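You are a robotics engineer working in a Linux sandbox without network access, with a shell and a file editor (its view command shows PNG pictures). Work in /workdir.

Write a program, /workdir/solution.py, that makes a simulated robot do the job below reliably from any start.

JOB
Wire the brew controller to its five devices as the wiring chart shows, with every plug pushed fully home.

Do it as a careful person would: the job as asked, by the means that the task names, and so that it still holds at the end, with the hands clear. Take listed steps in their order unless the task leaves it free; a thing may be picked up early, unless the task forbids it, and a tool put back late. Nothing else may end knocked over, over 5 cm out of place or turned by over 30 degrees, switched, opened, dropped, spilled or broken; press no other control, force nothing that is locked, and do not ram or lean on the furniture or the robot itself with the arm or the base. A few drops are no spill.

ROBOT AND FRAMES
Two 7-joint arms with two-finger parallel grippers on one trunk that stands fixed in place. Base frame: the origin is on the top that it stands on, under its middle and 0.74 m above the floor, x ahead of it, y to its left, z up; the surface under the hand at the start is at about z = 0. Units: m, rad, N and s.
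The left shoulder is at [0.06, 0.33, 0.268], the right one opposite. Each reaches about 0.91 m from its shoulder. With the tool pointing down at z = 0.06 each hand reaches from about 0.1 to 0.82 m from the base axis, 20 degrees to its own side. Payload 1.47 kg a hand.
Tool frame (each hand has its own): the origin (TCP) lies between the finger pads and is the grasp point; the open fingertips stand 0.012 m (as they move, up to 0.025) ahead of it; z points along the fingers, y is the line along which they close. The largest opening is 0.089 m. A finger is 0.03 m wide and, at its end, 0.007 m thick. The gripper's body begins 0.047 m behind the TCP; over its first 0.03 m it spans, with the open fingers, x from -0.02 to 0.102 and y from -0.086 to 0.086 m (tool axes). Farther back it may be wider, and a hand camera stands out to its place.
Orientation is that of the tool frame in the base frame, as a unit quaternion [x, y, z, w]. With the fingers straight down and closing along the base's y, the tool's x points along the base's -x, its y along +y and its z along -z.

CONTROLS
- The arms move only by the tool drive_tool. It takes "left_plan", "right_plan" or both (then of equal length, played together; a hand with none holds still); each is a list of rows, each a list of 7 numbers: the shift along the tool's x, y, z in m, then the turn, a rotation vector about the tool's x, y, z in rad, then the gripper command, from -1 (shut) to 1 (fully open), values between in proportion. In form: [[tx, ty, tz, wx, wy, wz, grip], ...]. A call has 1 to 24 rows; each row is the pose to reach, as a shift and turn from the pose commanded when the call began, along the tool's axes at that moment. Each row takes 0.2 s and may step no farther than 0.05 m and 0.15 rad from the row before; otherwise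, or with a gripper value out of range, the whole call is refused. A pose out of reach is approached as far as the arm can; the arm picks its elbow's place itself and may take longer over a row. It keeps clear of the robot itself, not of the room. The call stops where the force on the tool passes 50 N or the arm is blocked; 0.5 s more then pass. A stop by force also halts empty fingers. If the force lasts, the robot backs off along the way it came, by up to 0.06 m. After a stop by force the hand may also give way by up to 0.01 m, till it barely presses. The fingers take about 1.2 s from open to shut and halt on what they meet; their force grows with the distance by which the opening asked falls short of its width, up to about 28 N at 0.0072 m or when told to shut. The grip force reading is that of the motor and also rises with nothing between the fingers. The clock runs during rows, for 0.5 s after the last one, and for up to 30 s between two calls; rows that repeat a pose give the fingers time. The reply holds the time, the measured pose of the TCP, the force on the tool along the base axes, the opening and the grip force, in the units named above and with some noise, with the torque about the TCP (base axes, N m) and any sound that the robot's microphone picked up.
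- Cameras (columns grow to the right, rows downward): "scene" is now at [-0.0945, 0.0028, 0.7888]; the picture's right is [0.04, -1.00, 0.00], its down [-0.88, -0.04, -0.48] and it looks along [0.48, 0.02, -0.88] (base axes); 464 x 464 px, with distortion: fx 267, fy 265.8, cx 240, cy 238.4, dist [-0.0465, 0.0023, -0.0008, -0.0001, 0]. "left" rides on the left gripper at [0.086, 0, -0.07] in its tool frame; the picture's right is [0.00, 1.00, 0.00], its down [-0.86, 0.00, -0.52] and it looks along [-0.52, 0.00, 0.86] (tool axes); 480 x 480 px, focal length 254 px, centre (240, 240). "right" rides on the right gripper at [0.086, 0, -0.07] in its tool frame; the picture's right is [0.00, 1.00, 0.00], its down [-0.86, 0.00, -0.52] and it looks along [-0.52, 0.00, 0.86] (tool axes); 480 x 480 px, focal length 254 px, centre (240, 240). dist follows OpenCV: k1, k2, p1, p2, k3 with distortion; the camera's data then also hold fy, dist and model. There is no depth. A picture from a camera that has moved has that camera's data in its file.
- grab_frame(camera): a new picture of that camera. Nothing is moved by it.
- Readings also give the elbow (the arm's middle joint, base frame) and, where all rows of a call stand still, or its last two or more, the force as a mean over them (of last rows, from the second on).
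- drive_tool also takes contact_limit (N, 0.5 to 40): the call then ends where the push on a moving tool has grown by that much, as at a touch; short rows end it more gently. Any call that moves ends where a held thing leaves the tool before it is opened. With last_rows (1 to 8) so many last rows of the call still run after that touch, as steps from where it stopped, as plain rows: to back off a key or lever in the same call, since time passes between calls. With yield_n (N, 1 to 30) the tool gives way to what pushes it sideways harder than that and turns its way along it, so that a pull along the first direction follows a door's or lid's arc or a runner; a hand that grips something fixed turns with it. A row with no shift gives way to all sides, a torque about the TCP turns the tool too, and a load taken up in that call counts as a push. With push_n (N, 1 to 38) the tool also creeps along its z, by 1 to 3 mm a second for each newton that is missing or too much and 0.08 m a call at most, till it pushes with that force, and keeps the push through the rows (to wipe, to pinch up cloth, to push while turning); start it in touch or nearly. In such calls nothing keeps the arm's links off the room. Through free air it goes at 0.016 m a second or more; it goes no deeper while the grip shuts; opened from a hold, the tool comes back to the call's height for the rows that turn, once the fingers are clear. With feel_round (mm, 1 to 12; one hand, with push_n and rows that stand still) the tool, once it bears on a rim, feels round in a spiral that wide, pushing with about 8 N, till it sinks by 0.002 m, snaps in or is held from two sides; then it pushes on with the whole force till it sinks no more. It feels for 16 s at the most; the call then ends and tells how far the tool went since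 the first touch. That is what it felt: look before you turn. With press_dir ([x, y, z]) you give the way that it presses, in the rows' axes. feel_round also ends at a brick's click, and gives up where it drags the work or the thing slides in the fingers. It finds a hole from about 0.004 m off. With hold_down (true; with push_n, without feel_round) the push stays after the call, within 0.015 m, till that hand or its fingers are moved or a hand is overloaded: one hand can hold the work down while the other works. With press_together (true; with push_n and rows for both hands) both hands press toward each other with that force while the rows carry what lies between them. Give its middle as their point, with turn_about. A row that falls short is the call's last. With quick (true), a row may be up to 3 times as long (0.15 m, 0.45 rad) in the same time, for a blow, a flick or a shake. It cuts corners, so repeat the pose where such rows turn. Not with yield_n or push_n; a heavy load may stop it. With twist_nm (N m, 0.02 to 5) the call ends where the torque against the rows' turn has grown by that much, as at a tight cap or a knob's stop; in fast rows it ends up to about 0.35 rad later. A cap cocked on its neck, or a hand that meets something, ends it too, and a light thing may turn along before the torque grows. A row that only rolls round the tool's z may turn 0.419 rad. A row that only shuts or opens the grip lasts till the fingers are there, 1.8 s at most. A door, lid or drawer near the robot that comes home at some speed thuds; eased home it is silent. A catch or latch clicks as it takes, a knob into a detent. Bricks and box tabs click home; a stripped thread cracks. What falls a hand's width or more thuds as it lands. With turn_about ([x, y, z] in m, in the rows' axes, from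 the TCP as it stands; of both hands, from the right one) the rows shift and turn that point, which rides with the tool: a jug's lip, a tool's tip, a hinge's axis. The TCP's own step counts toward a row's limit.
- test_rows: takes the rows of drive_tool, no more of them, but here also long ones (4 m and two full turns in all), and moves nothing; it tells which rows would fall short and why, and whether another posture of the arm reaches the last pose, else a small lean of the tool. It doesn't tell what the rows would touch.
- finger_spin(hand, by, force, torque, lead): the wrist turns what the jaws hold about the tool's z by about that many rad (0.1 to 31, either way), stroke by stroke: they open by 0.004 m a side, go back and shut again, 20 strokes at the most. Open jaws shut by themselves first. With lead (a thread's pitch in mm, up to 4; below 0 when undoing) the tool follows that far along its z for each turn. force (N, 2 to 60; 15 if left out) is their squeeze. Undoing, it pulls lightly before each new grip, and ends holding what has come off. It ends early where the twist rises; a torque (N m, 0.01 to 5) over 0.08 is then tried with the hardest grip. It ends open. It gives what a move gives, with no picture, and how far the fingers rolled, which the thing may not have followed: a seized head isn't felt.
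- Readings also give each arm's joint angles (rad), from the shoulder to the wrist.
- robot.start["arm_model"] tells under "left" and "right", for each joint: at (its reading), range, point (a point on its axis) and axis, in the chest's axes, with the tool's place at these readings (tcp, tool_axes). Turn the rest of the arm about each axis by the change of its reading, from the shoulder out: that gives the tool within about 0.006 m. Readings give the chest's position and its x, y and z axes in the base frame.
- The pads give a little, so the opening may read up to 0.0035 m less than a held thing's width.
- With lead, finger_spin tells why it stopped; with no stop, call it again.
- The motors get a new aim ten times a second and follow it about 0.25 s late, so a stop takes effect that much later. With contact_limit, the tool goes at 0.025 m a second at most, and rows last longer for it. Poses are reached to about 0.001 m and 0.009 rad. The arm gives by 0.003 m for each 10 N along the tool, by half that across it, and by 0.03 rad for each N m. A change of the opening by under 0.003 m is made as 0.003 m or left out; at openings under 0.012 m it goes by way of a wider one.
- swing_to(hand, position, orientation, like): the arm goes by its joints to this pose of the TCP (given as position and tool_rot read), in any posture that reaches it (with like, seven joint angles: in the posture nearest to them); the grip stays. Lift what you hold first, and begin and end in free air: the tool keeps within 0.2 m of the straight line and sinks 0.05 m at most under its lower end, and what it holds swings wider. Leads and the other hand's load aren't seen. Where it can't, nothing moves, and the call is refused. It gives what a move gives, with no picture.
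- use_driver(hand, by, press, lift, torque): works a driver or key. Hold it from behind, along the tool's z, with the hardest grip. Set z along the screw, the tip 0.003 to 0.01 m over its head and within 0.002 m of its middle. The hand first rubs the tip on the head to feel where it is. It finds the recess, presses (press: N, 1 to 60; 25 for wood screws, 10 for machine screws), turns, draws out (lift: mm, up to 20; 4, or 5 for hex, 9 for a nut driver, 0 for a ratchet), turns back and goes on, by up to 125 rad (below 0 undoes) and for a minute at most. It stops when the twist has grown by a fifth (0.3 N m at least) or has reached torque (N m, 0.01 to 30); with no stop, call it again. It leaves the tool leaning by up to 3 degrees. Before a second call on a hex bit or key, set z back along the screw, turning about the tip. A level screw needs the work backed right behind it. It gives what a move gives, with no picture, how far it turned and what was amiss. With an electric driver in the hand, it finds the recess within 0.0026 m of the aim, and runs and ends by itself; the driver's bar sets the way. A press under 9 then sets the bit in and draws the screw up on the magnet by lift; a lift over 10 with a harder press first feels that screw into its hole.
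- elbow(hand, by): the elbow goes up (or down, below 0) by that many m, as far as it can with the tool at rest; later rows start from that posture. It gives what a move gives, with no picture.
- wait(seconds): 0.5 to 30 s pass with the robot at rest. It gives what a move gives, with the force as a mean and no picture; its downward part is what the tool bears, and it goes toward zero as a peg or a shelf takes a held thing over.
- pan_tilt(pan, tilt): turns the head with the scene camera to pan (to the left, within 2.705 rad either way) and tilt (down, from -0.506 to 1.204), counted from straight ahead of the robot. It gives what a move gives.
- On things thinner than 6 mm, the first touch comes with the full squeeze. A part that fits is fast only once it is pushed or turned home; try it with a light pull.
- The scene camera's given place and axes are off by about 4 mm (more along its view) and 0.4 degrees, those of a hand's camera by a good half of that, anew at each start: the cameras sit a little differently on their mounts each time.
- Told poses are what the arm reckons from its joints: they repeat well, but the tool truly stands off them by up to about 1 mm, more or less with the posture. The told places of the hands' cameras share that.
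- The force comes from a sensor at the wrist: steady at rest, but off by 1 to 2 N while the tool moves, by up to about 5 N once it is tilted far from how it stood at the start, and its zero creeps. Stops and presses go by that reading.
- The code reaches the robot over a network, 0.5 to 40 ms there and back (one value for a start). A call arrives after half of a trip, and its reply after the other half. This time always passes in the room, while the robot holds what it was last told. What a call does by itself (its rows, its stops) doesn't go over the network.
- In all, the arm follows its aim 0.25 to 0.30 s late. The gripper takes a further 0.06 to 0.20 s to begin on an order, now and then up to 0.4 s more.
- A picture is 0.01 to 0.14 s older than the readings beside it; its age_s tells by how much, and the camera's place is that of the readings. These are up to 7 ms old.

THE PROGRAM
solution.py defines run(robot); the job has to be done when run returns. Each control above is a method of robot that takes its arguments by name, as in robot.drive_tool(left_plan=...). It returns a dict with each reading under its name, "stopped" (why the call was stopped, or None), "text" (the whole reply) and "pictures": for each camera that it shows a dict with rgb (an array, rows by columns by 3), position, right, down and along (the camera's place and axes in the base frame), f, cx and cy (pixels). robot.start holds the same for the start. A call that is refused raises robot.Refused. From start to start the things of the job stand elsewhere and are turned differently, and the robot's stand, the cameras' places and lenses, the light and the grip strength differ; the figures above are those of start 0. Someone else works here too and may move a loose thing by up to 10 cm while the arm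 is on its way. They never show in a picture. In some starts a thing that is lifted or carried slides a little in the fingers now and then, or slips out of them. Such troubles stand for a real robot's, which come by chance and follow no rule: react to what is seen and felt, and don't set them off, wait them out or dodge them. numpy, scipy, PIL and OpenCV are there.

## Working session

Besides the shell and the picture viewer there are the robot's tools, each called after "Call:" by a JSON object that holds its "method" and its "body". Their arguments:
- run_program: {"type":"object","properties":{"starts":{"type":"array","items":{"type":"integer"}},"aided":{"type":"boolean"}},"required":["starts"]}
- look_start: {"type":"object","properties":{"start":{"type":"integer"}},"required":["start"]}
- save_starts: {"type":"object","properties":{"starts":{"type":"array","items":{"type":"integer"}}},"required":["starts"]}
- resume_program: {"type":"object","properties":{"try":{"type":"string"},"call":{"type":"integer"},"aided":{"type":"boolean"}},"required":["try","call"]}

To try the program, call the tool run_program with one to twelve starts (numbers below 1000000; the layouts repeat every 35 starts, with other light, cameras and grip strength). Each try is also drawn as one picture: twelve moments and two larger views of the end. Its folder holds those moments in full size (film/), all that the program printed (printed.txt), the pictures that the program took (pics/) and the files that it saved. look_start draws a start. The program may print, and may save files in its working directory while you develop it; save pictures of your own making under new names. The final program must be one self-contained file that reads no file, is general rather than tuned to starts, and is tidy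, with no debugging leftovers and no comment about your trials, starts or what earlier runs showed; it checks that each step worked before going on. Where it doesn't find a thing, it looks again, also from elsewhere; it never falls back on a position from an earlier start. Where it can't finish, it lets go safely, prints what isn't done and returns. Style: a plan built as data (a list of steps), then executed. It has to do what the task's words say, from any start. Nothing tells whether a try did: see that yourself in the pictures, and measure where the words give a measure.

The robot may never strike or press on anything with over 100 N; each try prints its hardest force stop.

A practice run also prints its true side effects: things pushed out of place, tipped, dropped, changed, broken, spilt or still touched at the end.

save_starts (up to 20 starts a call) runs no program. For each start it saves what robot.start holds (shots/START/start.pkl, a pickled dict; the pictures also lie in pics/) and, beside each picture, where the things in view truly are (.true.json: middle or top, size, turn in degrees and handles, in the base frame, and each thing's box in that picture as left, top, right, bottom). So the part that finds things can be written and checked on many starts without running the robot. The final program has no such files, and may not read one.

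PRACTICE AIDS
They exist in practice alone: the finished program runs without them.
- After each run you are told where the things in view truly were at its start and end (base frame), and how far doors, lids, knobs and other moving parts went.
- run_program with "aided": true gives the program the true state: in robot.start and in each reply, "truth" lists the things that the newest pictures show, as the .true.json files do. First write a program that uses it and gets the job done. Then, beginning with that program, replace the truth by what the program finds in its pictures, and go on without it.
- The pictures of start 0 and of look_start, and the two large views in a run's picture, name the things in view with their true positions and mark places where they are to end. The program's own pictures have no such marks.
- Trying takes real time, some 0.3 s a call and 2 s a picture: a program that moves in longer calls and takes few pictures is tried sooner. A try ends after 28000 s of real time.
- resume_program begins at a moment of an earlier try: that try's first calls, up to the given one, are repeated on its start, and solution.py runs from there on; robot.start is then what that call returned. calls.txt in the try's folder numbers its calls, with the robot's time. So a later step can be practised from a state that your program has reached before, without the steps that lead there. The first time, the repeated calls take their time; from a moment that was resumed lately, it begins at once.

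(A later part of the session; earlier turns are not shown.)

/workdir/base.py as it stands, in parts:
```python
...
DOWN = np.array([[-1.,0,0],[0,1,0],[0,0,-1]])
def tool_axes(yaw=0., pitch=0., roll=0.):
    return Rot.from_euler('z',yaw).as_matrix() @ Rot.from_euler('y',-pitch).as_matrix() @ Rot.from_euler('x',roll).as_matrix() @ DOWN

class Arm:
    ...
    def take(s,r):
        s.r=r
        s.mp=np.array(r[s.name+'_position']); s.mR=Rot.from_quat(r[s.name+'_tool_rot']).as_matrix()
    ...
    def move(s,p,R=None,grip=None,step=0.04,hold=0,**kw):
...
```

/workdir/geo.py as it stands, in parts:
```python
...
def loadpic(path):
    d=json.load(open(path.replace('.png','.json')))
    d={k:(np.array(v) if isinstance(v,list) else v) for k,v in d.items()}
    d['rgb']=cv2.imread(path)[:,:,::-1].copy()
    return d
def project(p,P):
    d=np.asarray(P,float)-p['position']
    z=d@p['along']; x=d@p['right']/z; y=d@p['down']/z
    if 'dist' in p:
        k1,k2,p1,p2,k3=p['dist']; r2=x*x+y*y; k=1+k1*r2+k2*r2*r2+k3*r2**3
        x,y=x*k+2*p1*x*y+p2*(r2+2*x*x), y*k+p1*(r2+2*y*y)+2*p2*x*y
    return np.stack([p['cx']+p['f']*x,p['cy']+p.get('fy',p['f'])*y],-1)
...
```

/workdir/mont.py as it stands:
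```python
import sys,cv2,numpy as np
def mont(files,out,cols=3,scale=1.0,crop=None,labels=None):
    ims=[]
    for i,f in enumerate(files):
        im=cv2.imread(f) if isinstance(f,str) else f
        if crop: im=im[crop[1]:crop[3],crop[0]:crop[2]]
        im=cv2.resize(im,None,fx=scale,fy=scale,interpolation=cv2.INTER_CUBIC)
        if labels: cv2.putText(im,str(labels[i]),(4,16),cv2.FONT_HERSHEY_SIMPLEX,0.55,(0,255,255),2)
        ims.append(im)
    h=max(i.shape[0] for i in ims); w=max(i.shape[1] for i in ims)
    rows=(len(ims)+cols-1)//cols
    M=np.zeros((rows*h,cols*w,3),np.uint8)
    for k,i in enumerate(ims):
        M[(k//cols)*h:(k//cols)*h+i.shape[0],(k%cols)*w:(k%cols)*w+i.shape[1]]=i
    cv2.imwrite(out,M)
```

View /workdir/tmp/b.png

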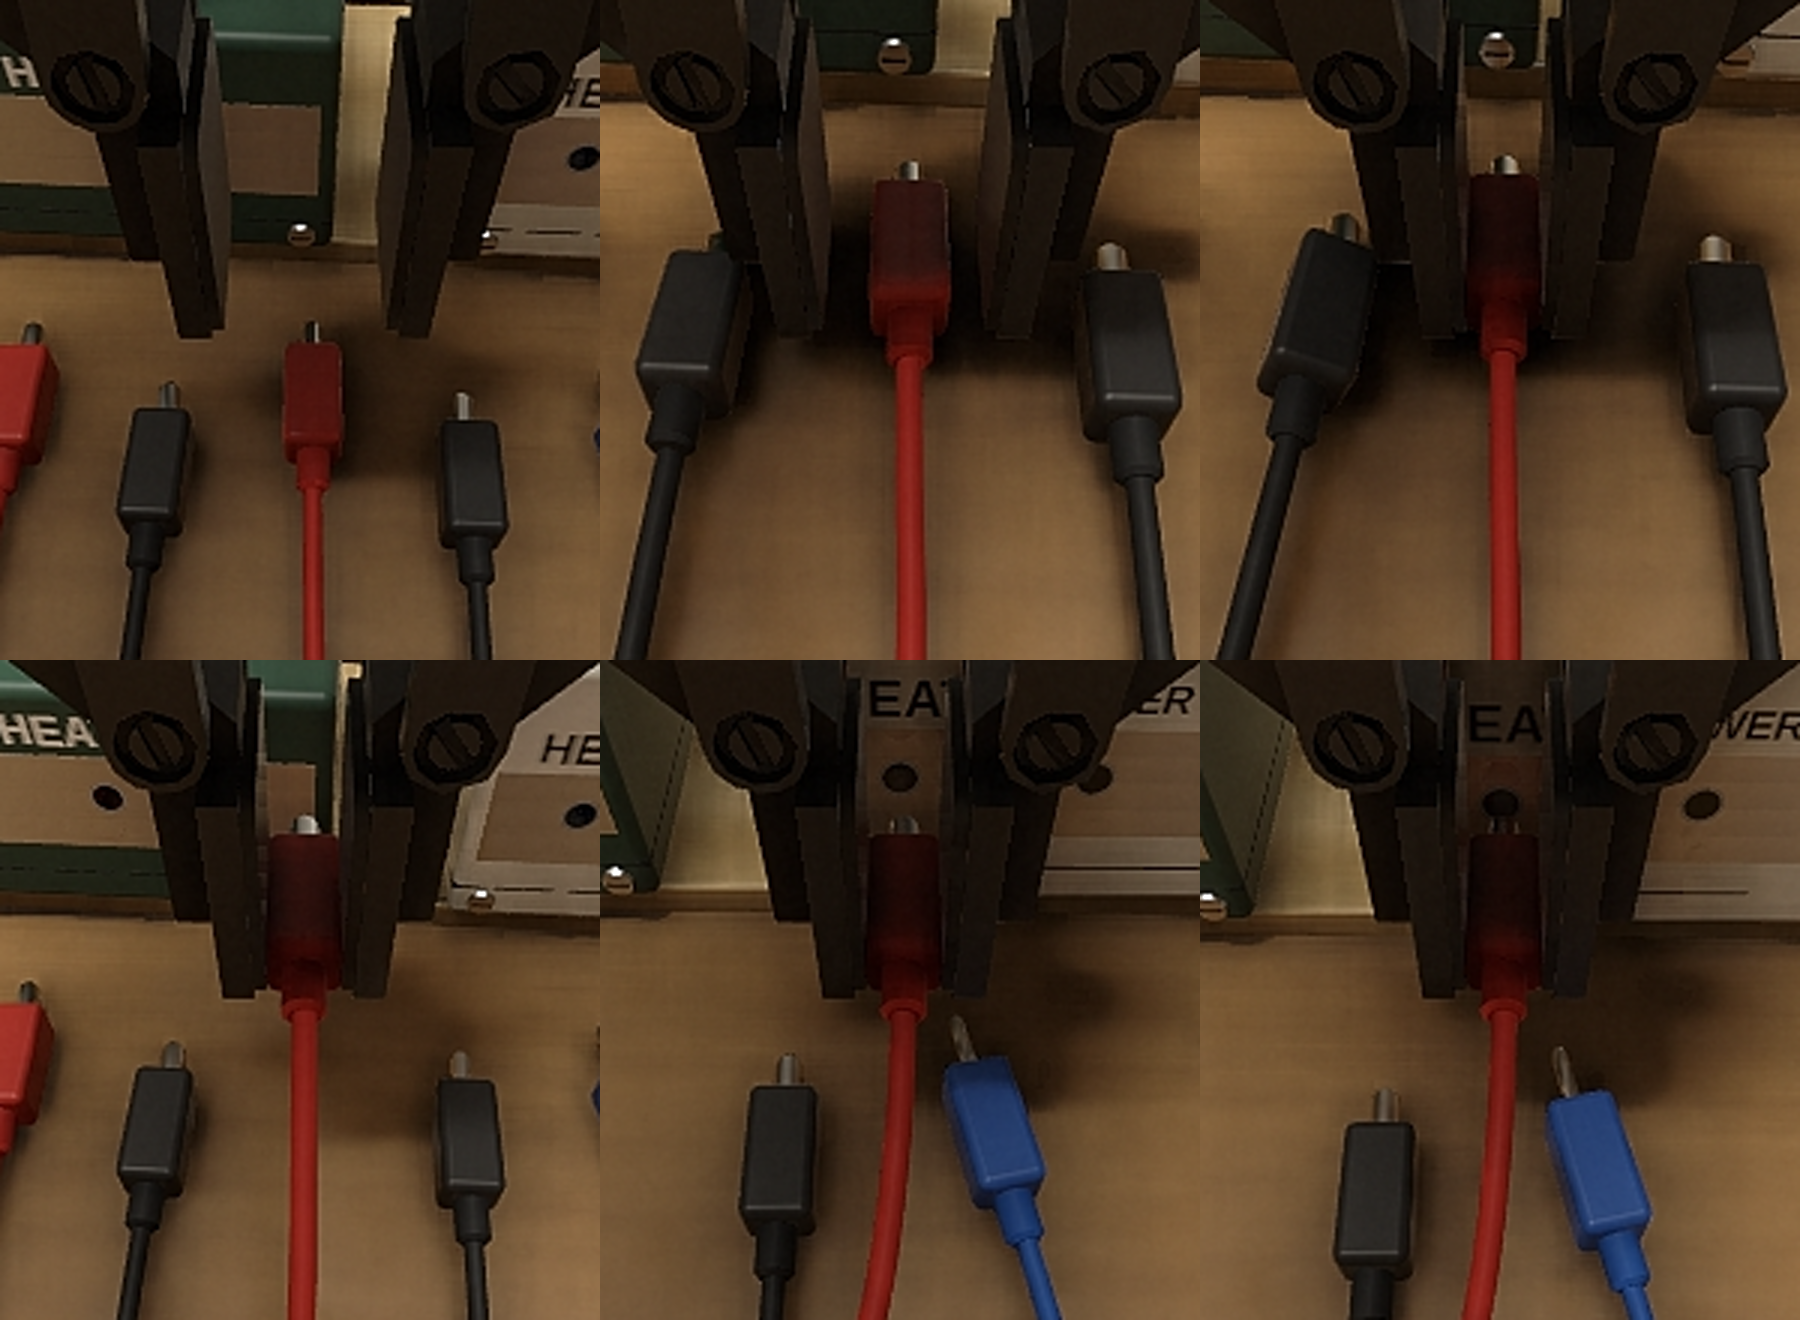

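```bash
cd /workdir; grep -E "^(mv|swing)" runs/004_start12/printed.txt | sed -E 's/\] \[[^]]*\] \[[^]]*\] 0.0888 0.[01]/]/'; tail -5 runs/004_start12/calls.txt
cat base.py > solution.py; cat >> solution.py <<'E'

def g(gap): return gap/0.089*2-1
def run(robot):
    L=Arm(robot,'left'); L.grip=-1
    def show(a,tag):
        r=a.r; n=a.name
        print(tag,r['clock'],r[n+'_position'],r[n+'_ft_force'],r[n+'_torque'],r[n+'_finger_gap'],str(r['stopped'])[:18],[l for l in r['text'].split('\n') if 'sound' in l or 'click' in l], [t['centre'] for t in r.get('truth',[]) if t['name']=='red plug'] if 0 else '')
    def shot(a):
        r=robot.grab_frame(camera=a.name); return r
    L.R=tool_axes(0)
    for dz in (0,1,2,3,4):
        z=0.0603+dz*0.001
        L.move([0.436,0.0738,z],hold=1); show(L,'pre%d'%dz)
        for x in (0.439,0.441,0.443,0.445):
            L.move([x,0.0738,z],hold=2); show(L,'   ')
        shot(L)
        L.move([0.436,0.0738,z],step=0.005)
E
```

```text
swing 20.6 [0.3997, -0.1998, 0.1991] [-0.014, -0.344, 0.356, 2.45, 0.138, 1.021, -2.89] [0.0081, -0.3111, 0.5609] None
mv 21.8 [0.4005, -0.2001, 0.101] [-0.01, -0.143, 0.382, 2.594, 0.08, 0.682, -2.836] [0.0669, -0.31, 0.5652] None
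mv 22.9 [0.3007, -0.2003, 0.1] [0.134, -0.511, 0.415, 2.889, 0.286, 0.744, -2.855] [-0.043, -0.3229, 0.5468] None
mv 24.0 [0.3004, -0.3002, 0.1005] [-0.1, 0.1, -0.1] [-0.01, -0.02, 0.0] 0.0888 0.2 [0.11, -0.632, 0.012, 2.991, 0.014, 0.78, -3.03] [-0.0698, -0.3439, 0.5352] None
mv 25.1 [0.3002, -0.3007, 0.0501] [0.1, 0.0, 0.2] [0.0, 0.01, 0.01] 0.0888 0.2 [0.253, -0.415, -0.175, 3.04, -0.148, 0.517, -2.92] [-0.007, -0.3571, 0.5569] None
mv 26.2 [0.4021, -0.2997, 0.0504] [0.319, -0.049, -0.234, 2.7, -0.03, 0.49, -3.03] [0.0989, -0.3302, 0.5629] None
mv 28.5 [0.4011, -0.1011, 0.0512] [0.559, 0.134, 0.033, 2.463, -0.014, 0.543, -2.538] [0.1371, -0.28, 0.551] None
mv 31.0 [0.4011, -0.2999, 0.101] [0.295, -0.215, -0.213, 2.674, -0.075, 0.675, -3.0] [0.051, -0.3442, 0.5649] None
mv 32.3 [0.4006, -0.2495, 0.201] [0.356, -0.382, -0.115, 2.498, -0.054, 1.019, -2.868] [0.0051, -0.3569, 0.559] None
28 39.4 s grab_frame
29 41.5 s drive_tool
30 41.5 s grab_frame
31 43.5 s drive_tool
32 43.5 s grab_frame
```

Call:
{"method": "resume_program", "body": {"try": "runs/004_start12", "call": 31, "aided": true}}

```text
start 12: the program ran to its end; ended at 76 s after 35 calls; force stops 0; side effects: red lead b is still touched; picture: runs/005_start12/film.png
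truly, at the start (base frame, m): red lead middle [0.29, 0.157, 0.003]; red plug middle [0.416, 0.199, 0.007], turned -87.0 degrees; red plug middle [0.421, 0.131, 0.007], turned -87.0 degrees; black lead middle [0.273, 0.127, 0.003]; black plug middle [0.401, 0.164, 0.007], turned -89.0 degrees; black plug middle [0.402, 0.096, 0.007], turned -89.0 degrees; blue lead middle [0.29, -0.005, 0.003]; blue plug middle [0.41, 0.057, 0.007], turned -77.0 degrees; blue plug middle [0.426, -0.009, 0.007], turned -77.0 degrees; white lead middle [0.173, -0.009, 0.004]; white plug middle [0.308, -0.022, 0.009], turned -109.0 degrees; white plug middle [0.28, -0.078, 0.007], turned -107.0 degrees; yellow lead middle [0.19, -0.234, 0.003]; yellow plug middle [0.324, -0.237, 0.007], turned -106.0 degrees; yellow plug middle [0.306, -0.302, 0.007], turned -106.0 degrees; wiring chart middle [0.676, -0.006, 0.133], turned -91.0 degrees
truly, at the end (base frame, m): red lead middle [0.302, 0.132, 0.011]; red plug middle [0.416, 0.199, 0.007], turned -88.0 degrees; red plug middle [0.438, 0.074, 0.041], turned -90.0 degrees; black lead middle [0.273, 0.125, 0.004]; black plug middle [0.401, 0.162, 0.007], turned -90.0 degrees; black plug middle [0.402, 0.096, 0.007], turned -89.0 degrees; blue lead middle [0.29, -0.005, 0.003]; blue plug middle [0.41, 0.057, 0.007], turned -77.0 degrees; blue plug middle [0.426, -0.009, 0.007], turned -77.0 degrees; white lead middle [0.173, -0.009, 0.004]; white plug middle [0.308, -0.022, 0.009], turned -109.0 degrees; white plug middle [0.28, -0.078, 0.007], turned -107.0 degrees; yellow lead middle [0.19, -0.234, 0.003]; yellow plug middle [0.324, -0.237, 0.007], turned -106.0 degrees; yellow plug middle [0.306, -0.302, 0.007], turned -106.0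 degrees; wiring chart middle [0.676, -0.006, 0.133], turned -91.0 degrees
pre0 44.5 [0.4362, 0.0738, 0.0615] [-0.3, -0.1, 0.0] [0.02, -0.03, 0.0] 0.0129 None [] 
    45.6 [0.4394, 0.0744, 0.0608] [-0.2, -0.4, -0.4] [0.06, -0.02, 0.0] 0.0129 None [] 
    46.7 [0.4395, 0.0742, 0.0604] [-4.0, 0.1, 0.8] [0.04, 0.03, 0.01] 0.0129 None [] 
    47.8 [0.4396, 0.0742, 0.0605] [-7.6, 0.7, 1.8] [0.06, 0.1, 0.02] 0.0129 None [] 
    49.0 [0.4396, 0.0741, 0.0605] [-9.7, 1.1, 2.4] [0.06, 0.11, 0.03] 0.0129 None [] 
pre1 50.9 [0.4364, 0.0739, 0.0619] [-0.1, -0.2, -0.3] [0.03, -0.02, 0.0] 0.0129 None [] 
    52.0 [0.4388, 0.0741, 0.0626] [-0.4, -0.2, -0.2] [0.02, -0.05, 0.0] 0.0129 None [] 
    53.1 [0.4399, 0.0741, 0.0626] [-2.9, 0.1, 1.1] [0.05, -0.01, 0.0] 0.0129 None [] 
    54.2 [0.44, 0.074, 0.0627] [-7.0, 0.9, 3.4] [0.08, 0.06, 0.03] 0.0129 None [] 
    55.4 [0.4401, 0.074, 0.0628] [-11.4, 1.9, 5.7] [0.12, 0.09, 0.05] 0.0129 None [] 
pre2 57.2 [0.436, 0.0742, 0.0634] [-0.1, -0.5, -0.2] [0.08, -0.01, -0.01] 0.0129 None [] 
    58.4 [0.439, 0.0741, 0.063] [-0.3, -0.2, -0.3] [0.03, -0.03, 0.0] 0.0129 None [] 
    59.5 [0.4403, 0.0742, 0.063] [-2.9, -0.2, 0.7] [0.07, -0.02, 0.0] 0.0129 None [] 
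    60.6 [0.4404, 0.0741, 0.0632] [-7.5, 1.0, 3.2] [0.08, 0.03, 0.03] 0.0129 None [] 
    61.8 [0.4405, 0.0741, 0.0633] [-11.9, 2.0, 5.5] [0.09, 0.09, 0.07] 0.0129 None [] 
pre3 63.6 [0.4363, 0.074, 0.0645] [-0.5, -0.3, -0.2] [0.05, -0.06, 0.0] 0.0129 None [] 
    64.8 [0.4391, 0.074, 0.0642] [-0.4, -0.4, 0.0] [0.06, -0.04, 0.0] 0.0129 None [] 
    65.9 [0.4406, 0.0742, 0.0643] [-2.8, 1.0, 1.1] [0.05, -0.07, 0.02] 0.0129 None [] 
    67.0 [0.4418, 0.0742, 0.0644] [-4.4, 1.0, 1.6] [0.06, 0.02, 0.03] 0.0129 None [] 
    68.1 [0.4424, 0.0741, 0.0644] [-6.7, 1.5, 2.8] [0.09, 0.02, 0.04] 0.0129 None [] 
pre4 70.0 [0.4363, 0.0743, 0.0653] [-0.1, -0.3, -0.2] [0.05, -0.01, -0.01] 0.0129 None [] 
    71.2 [0.4389, 0.0743, 0.0653] [-0.5, -0.4, -0.2] [0.07, -0.07, 0.0] 0.0129 None [] 
    72.3 [0.4405, 0.0739, 0.0646] [-2.1, -0.2, -1.7] [0.05, 0.04, 0.0] 0.0129 None [] 
    73.4 [0.4422, 0.0741, 0.0647] [-4.7, 0.3, -0.9] [0.04, 0.04, 0.01] 0.0129 None [] 
    74.5 [0.4428, 0.0742, 0.0646] [-5.7, 0.3, -0.6] [0.07, 0.06, 0.01] 0.0129 None []
```

```bash
cd /workdir; ls runs/004_start12/pics runs/005_start12/pics | grep png; cat > t3.py <<'E'
from geo import *; from mont import *
import glob
fs=sorted(glob.glob('runs/004_start12/pics/0*_left.png'))[1:]+sorted(glob.glob('runs/005_start12/pics/0*_left.png'))
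ims=[]
for f in fs[3:]:
    p=loadpic(f)
    im=(255*(p['rgb'][:,:,::-1]/255.)**0.6).astype(np.uint8).copy()
    big=cv2.resize(im,None,fx=6,fy=6,interpolation=cv2.INTER_CUBIC)
    for X,col in ((0.4707,(0,255,0)),(0.4655,(0,0,255))):
        for y in (0.073,0.036):
            u=project(p,[X,y,0.040]); cv2.drawMarker(big,tuple(int(round(v)) for v in (u+0.5)*6-0.5),col,0,10,1)
    ims.append(cv2.rotate(big[300*6:365*6,160*6:260*6],cv2.ROTATE_180))
    print(f,p['position'])
mont(ims,'tmp/b.png',3)
E
python3 t3.py
```

```text
000_left.png
000_right.png
000_scene.png
027_left.png
029_left.png
032_left.png
034_left.png
036_left.png
039_left.png
046_left.png
054_left.png
062_left.png
070_left.png
078_left.png
runs/004_start12/pics/034_left.png [0.3307 0.1265 0.1497]
runs/004_start12/pics/036_left.png [0.3454 0.0738 0.1323]
runs/004_start12/pics/039_left.png [0.3538 0.0738 0.131 ]
runs/005_start12/pics/046_left.png [0.355  0.0739 0.1322]
runs/005_start12/pics/054_left.png [0.3552 0.0739 0.134 ]
runs/005_start12/pics/062_left.png [0.3556 0.0739 0.1345]
runs/005_start12/pics/070_left.png [0.3567 0.074  0.1354]
runs/005_start12/pics/078_left.png [0.3576 0.0741 0.1356]
```

View /workdir/tmp/b.png

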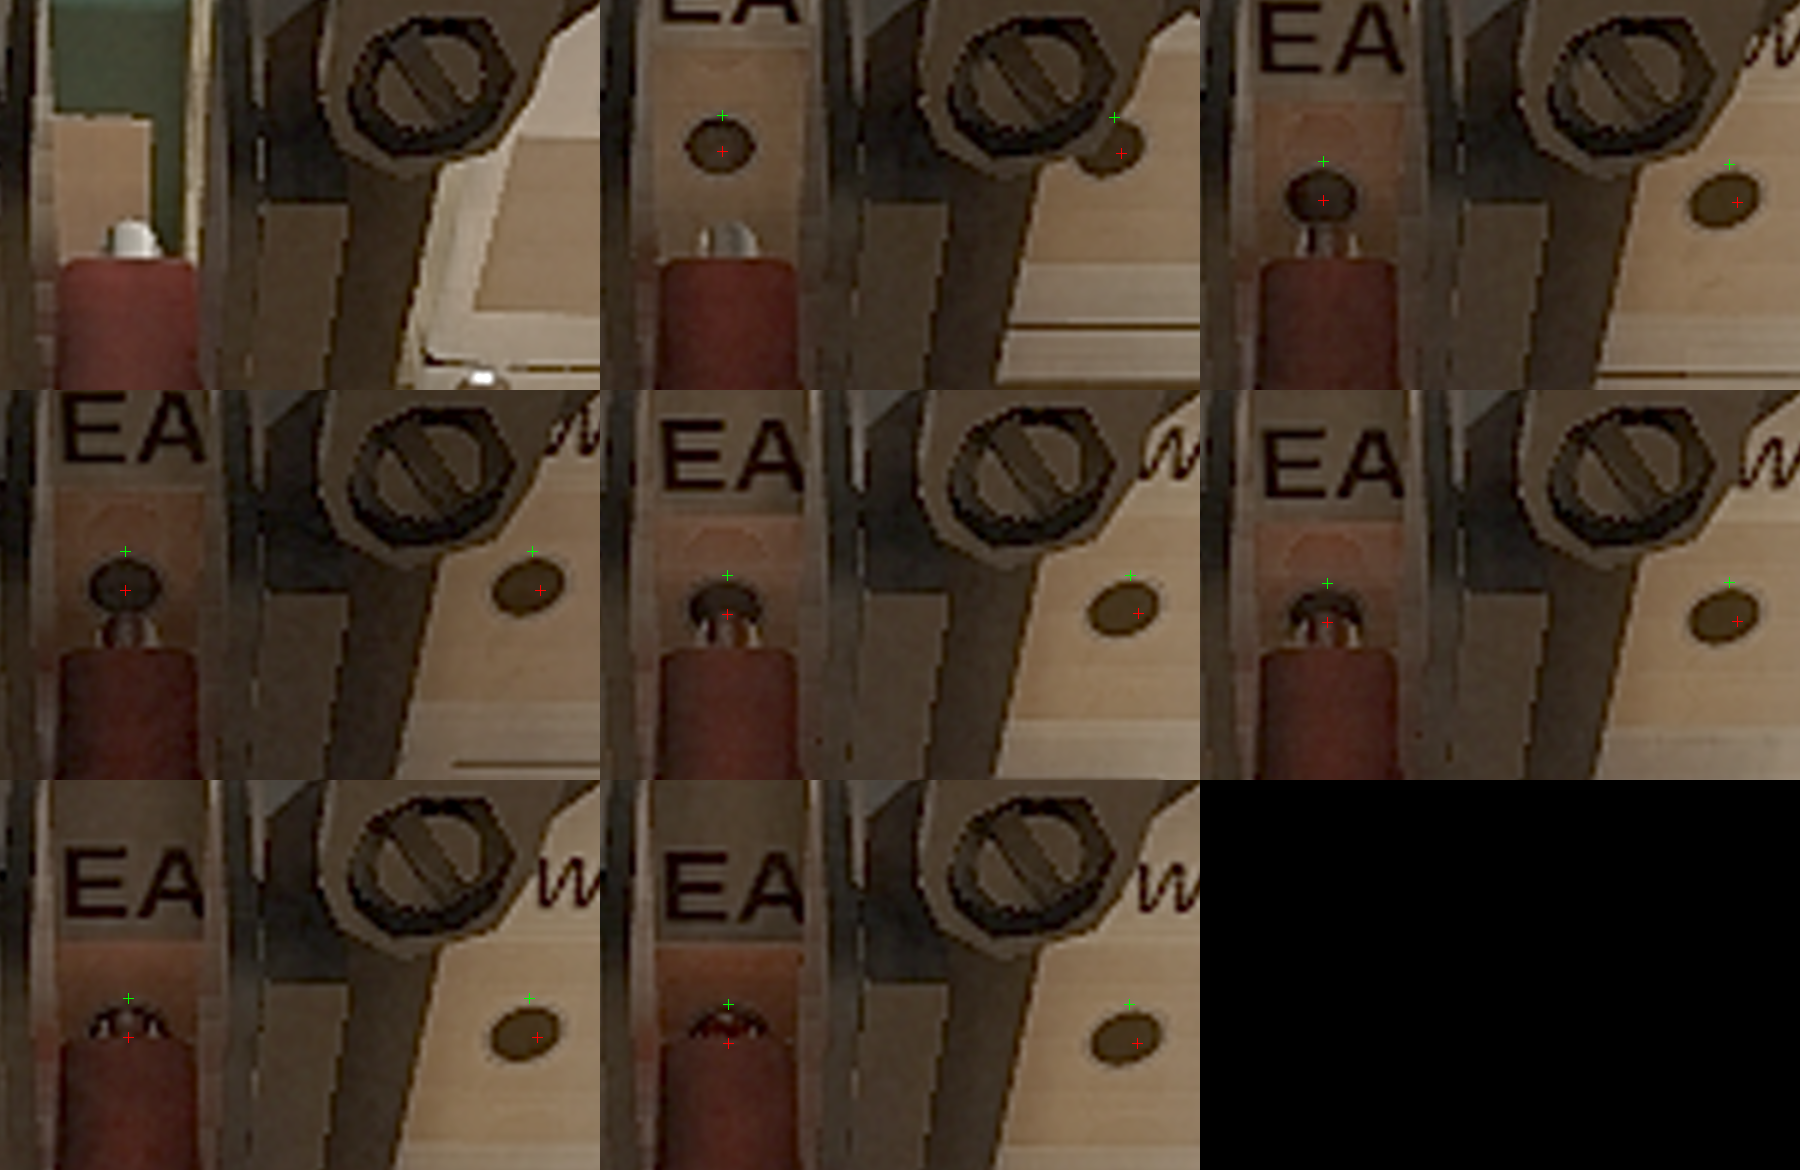

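```bash
cd /workdir; cat base.py > solution.py; cat >> solution.py <<'E'

def g(gap): return gap/0.089*2-1
def run(robot):
    L=Arm(robot,'left'); L.grip=-1
    def show(a,tag):
        r=a.r; n=a.name
        extra=[l for l in r['text'].split('\n') if not l.startswith(('left_','right_','chest','head','clock','left joints'))]
        print(tag,r['clock'],r[n+'_position'],np.round(np.degrees(Rot.from_matrix(a.mR@DOWN.T).as_rotvec()),1),r[n+'_ft_force'],r[n+'_finger_gap'],extra)
    def shot(a):
        r=robot.grab_frame(camera=a.name); return r
    L.R=tool_axes(0)
    for dy,dz in ((0,0),(0,-2),(1.5,1.5),(-3,0)):
        z=0.064+dz*0.001; y=0.0738+dy*0.001
        L.move([0.434,y,z],hold=1);L.move([0.438,y,z],hold=1); show(L,'pre %g %g'%(dy,dz))
        r=L.move(L.p,hold=2,push_n=22,feel_round=4,press_dir=[-1,0,0]); show(L,'  feel')
        r=robot.wait(seconds=0.5); L.take(r); show(L,'  wait')
        shot(L)
        L.p=L.mp.copy()
        L.move(L.p-[0.02,0,0],step=0.003); show(L,'  out')
E
```

```text
(no output)
```

Call:
{"method": "resume_program", "body": {"try": "runs/004_start12", "call": 31, "aided": true}}

```text
start 12: the program ran to its end; ended at 103 s after 24 calls; force stops 0; side effects: red lead b is still touched; picture: runs/006_start12/film.png
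truly, at the start (base frame, m): red lead middle [0.29, 0.157, 0.003]; red plug middle [0.416, 0.199, 0.007], turned -87.0 degrees; red plug middle [0.421, 0.131, 0.007], turned -87.0 degrees; black lead middle [0.273, 0.127, 0.003]; black plug middle [0.401, 0.164, 0.007], turned -89.0 degrees; black plug middle [0.402, 0.096, 0.007], turned -89.0 degrees; blue lead middle [0.29, -0.005, 0.003]; blue plug middle [0.41, 0.057, 0.007], turned -77.0 degrees; blue plug middle [0.426, -0.009, 0.007], turned -77.0 degrees; white lead middle [0.173, -0.009, 0.004]; white plug middle [0.308, -0.022, 0.009], turned -109.0 degrees; white plug middle [0.28, -0.078, 0.007], turned -107.0 degrees; yellow lead middle [0.19, -0.234, 0.003]; yellow plug middle [0.324, -0.237, 0.007], turned -106.0 degrees; yellow plug middle [0.306, -0.302, 0.007], turned -106.0 degrees; wiring chart middle [0.676, -0.006, 0.133], turned -91.0 degrees
truly, at the end (base frame, m): red lead middle [0.298, 0.126, 0.015]; red plug middle [0.417, 0.199, 0.007], turned -88.0 degrees; red plug middle [0.429, 0.073, 0.041], turned -89.0 degrees; black lead middle [0.273, 0.125, 0.004]; black plug middle [0.401, 0.162, 0.007], turned -90.0 degrees; black plug middle [0.402, 0.096, 0.007], turned -89.0 degrees; blue lead middle [0.29, -0.005, 0.003]; blue plug middle [0.41, 0.057, 0.007], turned -77.0 degrees; blue plug middle [0.426, -0.009, 0.007], turned -77.0 degrees; white lead middle [0.173, -0.009, 0.004]; white plug middle [0.308, -0.022, 0.009], turned -109.0 degrees; white plug middle [0.28, -0.078, 0.007], turned -107.0 degrees; yellow lead middle [0.19, -0.234, 0.003]; yellow plug middle [0.324, -0.237, 0.007], turned -106.0 degrees; yellow plug middle [0.306, -0.302, 0.007], turned -106.0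 degrees; wiring chart middle [0.676, -0.006, 0.133], turned -91.0 degrees
pre 0 0 45.4 [0.438, 0.0745, 0.0643] [0.1 0.  0.1] [-0.2, -0.3, -0.3] 0.0129 []
  feel 49.4 [0.4496, 0.0742, 0.0657] [0.2 2.7 0. ] [-1.8, -0.5, 0.5] 0.0129 ['the left tool went since the first touch: [0.0074, 0.0, 0.0009]', 'heard: snap', 'stopped in row 3 (left hand): it sank and bears again, or is held from two sides; the commanded pose is now the measured one']
  wait 50.4 [0.4496, 0.0742, 0.0657] [0.3 2.7 0. ] [-1.0, -0.5, 0.3] 0.0129 []
  out 52.3 [0.4295, 0.0742, 0.0659] [0.3 2.9 0. ] [0.0, -0.1, 0.0] 0.0129 ['heard: pop']
pre 0 -2 54.2 [0.4382, 0.0736, 0.0621] [0.3 2.9 0. ] [-0.5, -0.6, -0.6] 0.0129 []
  feel 63.3 [0.447, 0.0737, 0.0667] [1.5 6.  0.1] [-1.4, 0.4, 0.0] 0.0129 ['the left tool went since the first touch: [0.0063, 0.0003, 0.007]', 'stopped in row 3 (left hand): it sank and bears again, or is held from two sides; the commanded pose is now the measured one']
  wait 64.3 [0.447, 0.0737, 0.0667] [1.5 6.  0.1] [-1.1, 0.3, -0.1] 0.0129 []
  out 66.3 [0.427, 0.0735, 0.0662] [1.5 6.1 0.1] [-0.4, -0.2, -0.5] 0.0129 []
pre 1.5 1.5 68.1 [0.4383, 0.0749, 0.0654] [1.5 6.1 0.1] [-0.3, -0.3, -0.3] 0.0129 []
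  feel 77.9 [0.4484, 0.0729, 0.0688] [ 2.2 11.1  1. ] [-1.8, 0.1, 0.1] 0.0129 ['the left tool went since the first touch: [0.0052, -0.0014, 0.0033]', 'stopped in row 3 (left hand): it sank and bears again, or is held from two sides; the commanded pose is now the measured one']
  wait 78.9 [0.4484, 0.0729, 0.0688] [ 2.3 11.1  1. ] [-1.4, 0.0, -0.3] 0.0129 []
  out 80.8 [0.4285, 0.0729, 0.0686] [ 2.3 11.1  1. ] [0.0, -0.1, -0.6] 0.0129 []
pre -3 0 82.7 [0.4378, 0.0703, 0.0644] [ 2.3 11.1  1.1] [-0.7, -0.1, -0.6] 0.0129 []
  feel 100.2 [0.4449, 0.0724, 0.0598] [ 2.1 12.2  1. ] [-8.5, 0.6, -2.8] 0.0129 ['the left tool went since the first touch: [0.0002, 0.002, -0.0008]']
  wait 101.2 [0.4449, 0.0724, 0.0598] [ 2.1 12.2  1. ] [-8.5, 0.6, -2.7] 0.0129 []
  out 103.2 [0.431, 0.0725, 0.0633] [ 1.7 11.2  1.1] [-0.3, -0.1, -0.7] 0.0129 []
```

```bash
cd /workdir; cat base.py > solution.py; cat >> solution.py <<'E'

def g(gap): return gap/0.089*2-1
def run(robot):
    L=Arm(robot,'left'); L.grip=-1
    def show(a,tag):
        r=a.r; n=a.name
        extra=[l[:60] for l in r['text'].split('\n') if not l.startswith(('left_','right_','chest','head','clock','left joints'))]
        tip=a.mp+a.mR@np.array([-0.026,0,0.0235])
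        print(tag,r['clock'],'cmd',np.round(a.p*1000,1),np.round(np.degrees(Rot.from_matrix(a.R@DOWN.T).as_rotvec()),1),'tip',np.round(tip*1000,1),np.round(np.degrees(Rot.from_matrix(a.mR@DOWN.T).as_rotvec()),1),r[n+'_ft_force'],r[n+'_torque'],extra)
    def shot(a):
        r=robot.grab_frame(camera=a.name); return r
    L.R=tool_axes(0)
    L.move([0.434,0.0735,0.0637],hold=1);L.move([0.438,0.0735,0.0637],hold=1); show(L,'pre')
    for k in range(12):
        corr=Rot.from_matrix(DOWN@L.mR.T).as_matrix()
        r=L.move(L.p+[0.002,0,0],corr@L.R,hold=1); show(L,'  push')
        if 'snap' in r['text']: break
    shot(L)
    for k in range(2):
        corr=Rot.from_matrix(DOWN@L.mR.T).as_matrix()
        r=L.move(L.p+[0.002,0,0],corr@L.R,hold=1); show(L,'  more')
    shot(L)
    for k in range(14):
        corr=Rot.from_matrix(DOWN@L.mR.T).as_matrix()
        r=L.move(L.p-[0.003,0,0],corr@L.R,hold=1); show(L,'  pull')
        if 'pop' in r['text']: break
    L.move([0.43,0.0735,0.0637],DOWN,step=0.005); shot(L)
    for dy,dz in ((0,-2),(1.5,1.5),(-2,0),(0,1)):
        z=0.0637+dz*0.001; y=0.0735+dy*0.001
        L.move([0.434,y,z],DOWN,hold=1);L.move([0.438,y,z],hold=1); show(L,'pre %g %g'%(dy,dz))
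        r=L.move(L.p,hold=2,push_n=8,feel_round=4,press_dir=[-1,0,0]); show(L,'  feel')
        L.p=L.mp.copy(); L.R=L.mR.copy()
        L.move(L.p-[0.015,0,0],DOWN,step=0.003); show(L,'  out')
    shot(L)
E
```

```text
(no output)
```

Call:
{"method": "resume_program", "body": {"try": "runs/004_start12", "call": 31}}

```text
start 12: the program ran to its end; ended at 108 s after 38 calls; force stops 0; side effects: red lead b is still touched; picture: runs/007_start12/film.png
truly, at the start (base frame, m): red lead middle [0.29, 0.157, 0.003]; red plug middle [0.416, 0.199, 0.007], turned -87.0 degrees; red plug middle [0.421, 0.131, 0.007], turned -87.0 degrees; black lead middle [0.273, 0.127, 0.003]; black plug middle [0.401, 0.164, 0.007], turned -89.0 degrees; black plug middle [0.402, 0.096, 0.007], turned -89.0 degrees; blue lead middle [0.29, -0.005, 0.003]; blue plug middle [0.41, 0.057, 0.007], turned -77.0 degrees; blue plug middle [0.426, -0.009, 0.007], turned -77.0 degrees; white lead middle [0.173, -0.009, 0.004]; white plug middle [0.308, -0.022, 0.009], turned -109.0 degrees; white plug middle [0.28, -0.078, 0.007], turned -107.0 degrees; yellow lead middle [0.19, -0.234, 0.003]; yellow plug middle [0.324, -0.237, 0.007], turned -106.0 degrees; yellow plug middle [0.306, -0.302, 0.007], turned -106.0 degrees; wiring chart middle [0.676, -0.006, 0.133], turned -91.0 degrees
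truly, at the end (base frame, m): red lead middle [0.301, 0.128, 0.012]; red plug middle [0.416, 0.199, 0.007], turned -88.0 degrees; red plug middle [0.437, 0.073, 0.042], turned -90.0 degrees; black lead middle [0.273, 0.125, 0.004]; black plug middle [0.401, 0.162, 0.007], turned -90.0 degrees; black plug middle [0.402, 0.096, 0.007], turned -89.0 degrees; blue lead middle [0.29, -0.005, 0.003]; blue plug middle [0.41, 0.057, 0.007], turned -77.0 degrees; blue plug middle [0.426, -0.009, 0.007], turned -77.0 degrees; white lead middle [0.173, -0.009, 0.004]; white plug middle [0.308, -0.022, 0.009], turned -109.0 degrees; white plug middle [0.28, -0.078, 0.007], turned -107.0 degrees; yellow lead middle [0.19, -0.234, 0.003]; yellow plug middle [0.324, -0.237, 0.007], turned -106.0 degrees; yellow plug middle [0.306, -0.302, 0.007], turned -106.0 degrees; wiring chart middle [0.676, -0.006, 0.133], turned -91.0 degrees
] tip [473.4  74.3  41.3] [ 0.  -0.3  0.2] [7.9, -2.0, -3.7] [-0.01, -0.1, -0.05] []
  pull 58.4 cmd [441.   73.5  63.7] [ 0.3  0.7 -0.6] tip [471.2  74.3  41.1] [-0.1  0.2 -0.3] [8.1, -1.8, -3.1] [0.0, -0.12, -0.04] []
  pull 59.4 cmd [438.   73.5  63.7] [ 0.5  0.5 -0.2] tip [463.8  74.1  40.8] [ 0.5  0.6 -0.1] [-0.1, -0.2, -0.1] [0.04, -0.01, 0.0] ['heard: pop']
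pre 0 -2 62.2 cmd [438.   73.5  61.7] [0. 0. 0.] tip [464.   73.5  38.6] [-0.1  0.1 -0.1] [-0.5, -0.3, 0.2] [0.05, -0.06, 0.0] []
  feel 69.4 cmd [448.3  75.   65.6] [-0.1  3.2 -1.5] tip [472.9  74.3  40.7] [-0.1  3.2 -1.5] [-1.4, -0.2, 0.0] [0.0, -0.06, 0.0] ['the left tool went since the first touch: [0.0081, 0.0009, 0', 'stopped in row 3 (left hand): it sank and bears again, or is']
  out 71.1 cmd [433.3  75.   65.6] [0. 0. 0.] tip [458.9  73.9  42. ] [-0.1  0.2 -0.2] [-0.6, -0.4, -0.2] [0.07, -0.09, -0.01] []
pre 1.5 1.5 73.0 cmd [438.   75.   65.2] [0. 0. 0.] tip [463.9  75.   41.7] [-0.1  0.2 -0.2] [-0.5, -0.5, -0.2] [0.08, -0.07, -0.01] []
  feel 81.6 cmd [448.   73.8  64.8] [ 1.3  0.8 -0.3] tip [473.7  74.2  40.9] [ 1.3  0.8 -0.3] [-1.2, -0.2, -0.1] [0.05, -0.09, 0.0] ['the left tool went since the first touch: [0.0056, -0.0005, ', 'heard: snap', 'stopped in row 3 (left hand): it sank and bears again, or is']
  out 83.3 cmd [433.   73.8  64.8] [0. 0. 0.] tip [458.5  73.3  41.3] [ 0.   0.1 -0.2] [-0.2, -0.6, -0.1] [0.09, -0.03, 0.0] ['heard: pop']
pre -2 0 85.2 cmd [438.   71.5  63.7] [0. 0. 0.] tip [463.6  70.9  39.6] [ 0.   0.1 -0.2] [-0.5, -0.6, -0.1] [0.1, -0.08, 0.0] []
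  feel 93.1 cmd [445.7  74.1  65.2] [ 0.1  2.1 -0.3] tip [470.8  74.   40.8] [ 0.1  2.1 -0.3] [-0.8, -0.5, -0.2] [0.08, -0.04, 0.0] ['the left tool went since the first touch: [0.0061, 0.0031, 0', 'stopped in row 3 (left hand): it sank and bears again, or is']
  out 94.8 cmd [430.7  74.1  65.2] [0. 0. 0.] tip [456.6  74.2  41.9] [-0.1  0.5  0.1] [-0.3, -0.4, 0.3] [0.07, -0.04, 0.0] []
pre 0 1 96.6 cmd [438.   73.5  64.7] [0. 0. 0.] tip [464.2  73.6  41.8] [-0.1 -0.1  0. ] [-0.5, -0.3, -0.1] [0.05, -0.06, 0.0] []
  feel 105.8 cmd [449.2  73.6  65. ] [ 2.1  1.4 -0.6] tip [474.6  74.2  40.9] [ 2.1  1.4 -0.6] [-1.1, -0.5, 0.0] [0.04, 0.01, -0.01] ['the left tool went since the first touch: [0.0061, -0.0006, ', 'heard: snap', 'stopped in row 3 (left hand): it sank and bears again, or is']
  out 107.5 cmd [434.2  73.6  65. ] [0. 0. 0.] tip [460.2  73.4  41.2] [0.3 0.1 0.2] [-0.2, -0.5, 0.1] [0.08, -0.02, 0.0] ['heard: pop']
```

```bash
cd /workdir; head -16 runs/007_start12/printed.txt; python3 -c "
from mont import *
import glob
fs=sorted(glob.glob('runs/007_start12/pics/0*_left.png'))+sorted(glob.glob('runs/006_start12/pics/0*_left.png'))
print(fs)
ims=[cv2.rotate((255*(cv2.imread(f)/255.)**0.6).astype(np.uint8),cv2.ROTATE_180) for f in fs]
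mont(ims,'tmp/b.png',4,4,(190,110,290,240))
"
```

```text
pre 45.4 cmd [438.   73.5  63.7] [0. 0. 0.] tip [464.   74.3  40.7] [ 0.1 -0.1  0.1] [-0.1, -0.4, -0.2] [0.06, -0.01, 0.0] []
  push 46.3 cmd [440.   73.5  63.7] [-0.1  0.1 -0.1] tip [465.8  74.3  41.3] [ 0.1 -0.1  0.1] [-1.8, -0.1, 1.0] [0.09, -0.08, 0.01] []
  push 47.2 cmd [442.   73.5  63.7] [-0.2  0.2 -0.2] tip [467.2  74.2  41.3] [-0.2  0.2  0. ] [-3.5, -0.1, 1.7] [0.07, 0.0, 0.01] []
  push 48.2 cmd [444.   73.5  63.7] [ 0.   0.  -0.2] tip [468.1  74.2  41. ] [-0.2  0.3 -0.1] [-6.5, 0.3, 2.8] [0.12, 0.0, 0.02] []
  push 49.1 cmd [446.   73.5  63.7] [ 0.2 -0.3 -0.1] tip [469.2  74.2  41. ] [ 0.5  0.1 -0.1] [-7.2, 0.5, 3.2] [0.11, 0.05, 0.02] []
  push 50.0 cmd [448.   73.5  63.7] [-0.2 -0.5  0. ] tip [470.2  74.1  41.1] [ 0.1  0.1 -0.2] [-10.2, 1.6, 4.9] [0.08, 0.1, 0.04] []
  push 51.0 cmd [450.   73.5  63.7] [-0.3 -0.6  0.2] tip [471.1  74.3  41.1] [-0.1  0.2  0.1] [-12.7, 1.6, 6.4] [0.14, 0.09, 0.05] []
  push 51.9 cmd [452.   73.5  63.7] [-0.2 -0.8  0.1] tip [474.5  74.1  41.2] [ 0.  -0.3  0. ] [-9.0, 1.2, 4.2] [0.08, 0.04, 0.02] ['heard: snap']
  more 52.8 cmd [454.   73.5  63.7] [-0.2 -0.5  0.1] tip [474.8  74.1  41.1] [ 0.1 -0.2  0. ] [-11.6, 1.8, 5.8] [0.09, 0.06, 0.04] []
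  more 53.8 cmd [456.   73.5  63.7] [-0.3 -0.2  0.1] tip [474.8  74.   41. ] [-0.1  0.3 -0.1] [-17.0, 3.2, 8.1] [0.11, 0.01, 0.13] []
  pull 54.7 cmd [453.   73.5  63.7] [-0.2 -0.6  0.2] tip [474.7  74.1  41.1] [ 0.1 -0.1  0.3] [-9.5, 1.1, 4.3] [0.11, 0.07, 0.0] []
  pull 55.6 cmd [450.   73.5  63.7] [-0.3 -0.5 -0.1] tip [474.7  74.1  41.2] [-0.3 -0.3  0.1] [-5.2, 0.4, 2.4] [0.1, 0.07, -0.03] []
  pull 56.6 cmd [447.   73.5  63.7] [-0.  -0.1 -0.2] tip [474.8  74.1  41.2] [-0.3 -0.5  0.1] [2.4, -0.8, -0.9] [0.06, -0.04, -0.03] []
  pull 57.5 cmd [444.   73.5  63.7] [ 0.3  0.3 -0.3] tip [473.4  74.3  41.3] [ 0.  -0.3  0.2] [7.9, -2.0, -3.7] [-0.01, -0.1, -0.05] []
  pull 58.4 cmd [441.   73.5  63.7] [ 0.3  0.7 -0.6] tip [471.2  74.3  41.1] [-0.1  0.2 -0.3] [8.1, -1.8, -3.1] [0.0, -0.12, -0.04] []
  pull 59.4 cmd [438.   73.5  63.7] [ 0.5  0.5 -0.2] tip [463.8  74.1  40.8] [ 0.5  0.6 -0.1] [-0.1, -0.2, -0.1] [0.04, -0.01, 0.0] ['heard: pop']
['runs/007_start12/pics/050_left.png', 'runs/007_start12/pics/054_left.png', 'runs/007_start12/pics/063_left.png', 'runs/007_start12/pics/084_left.png', 'runs/006_start12/pics/045_left.png', 'runs/006_start12/pics/052_left.png', 'runs/006_start12/pics/059_left.png', 'runs/006_start12/pics/066_left.png']
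```

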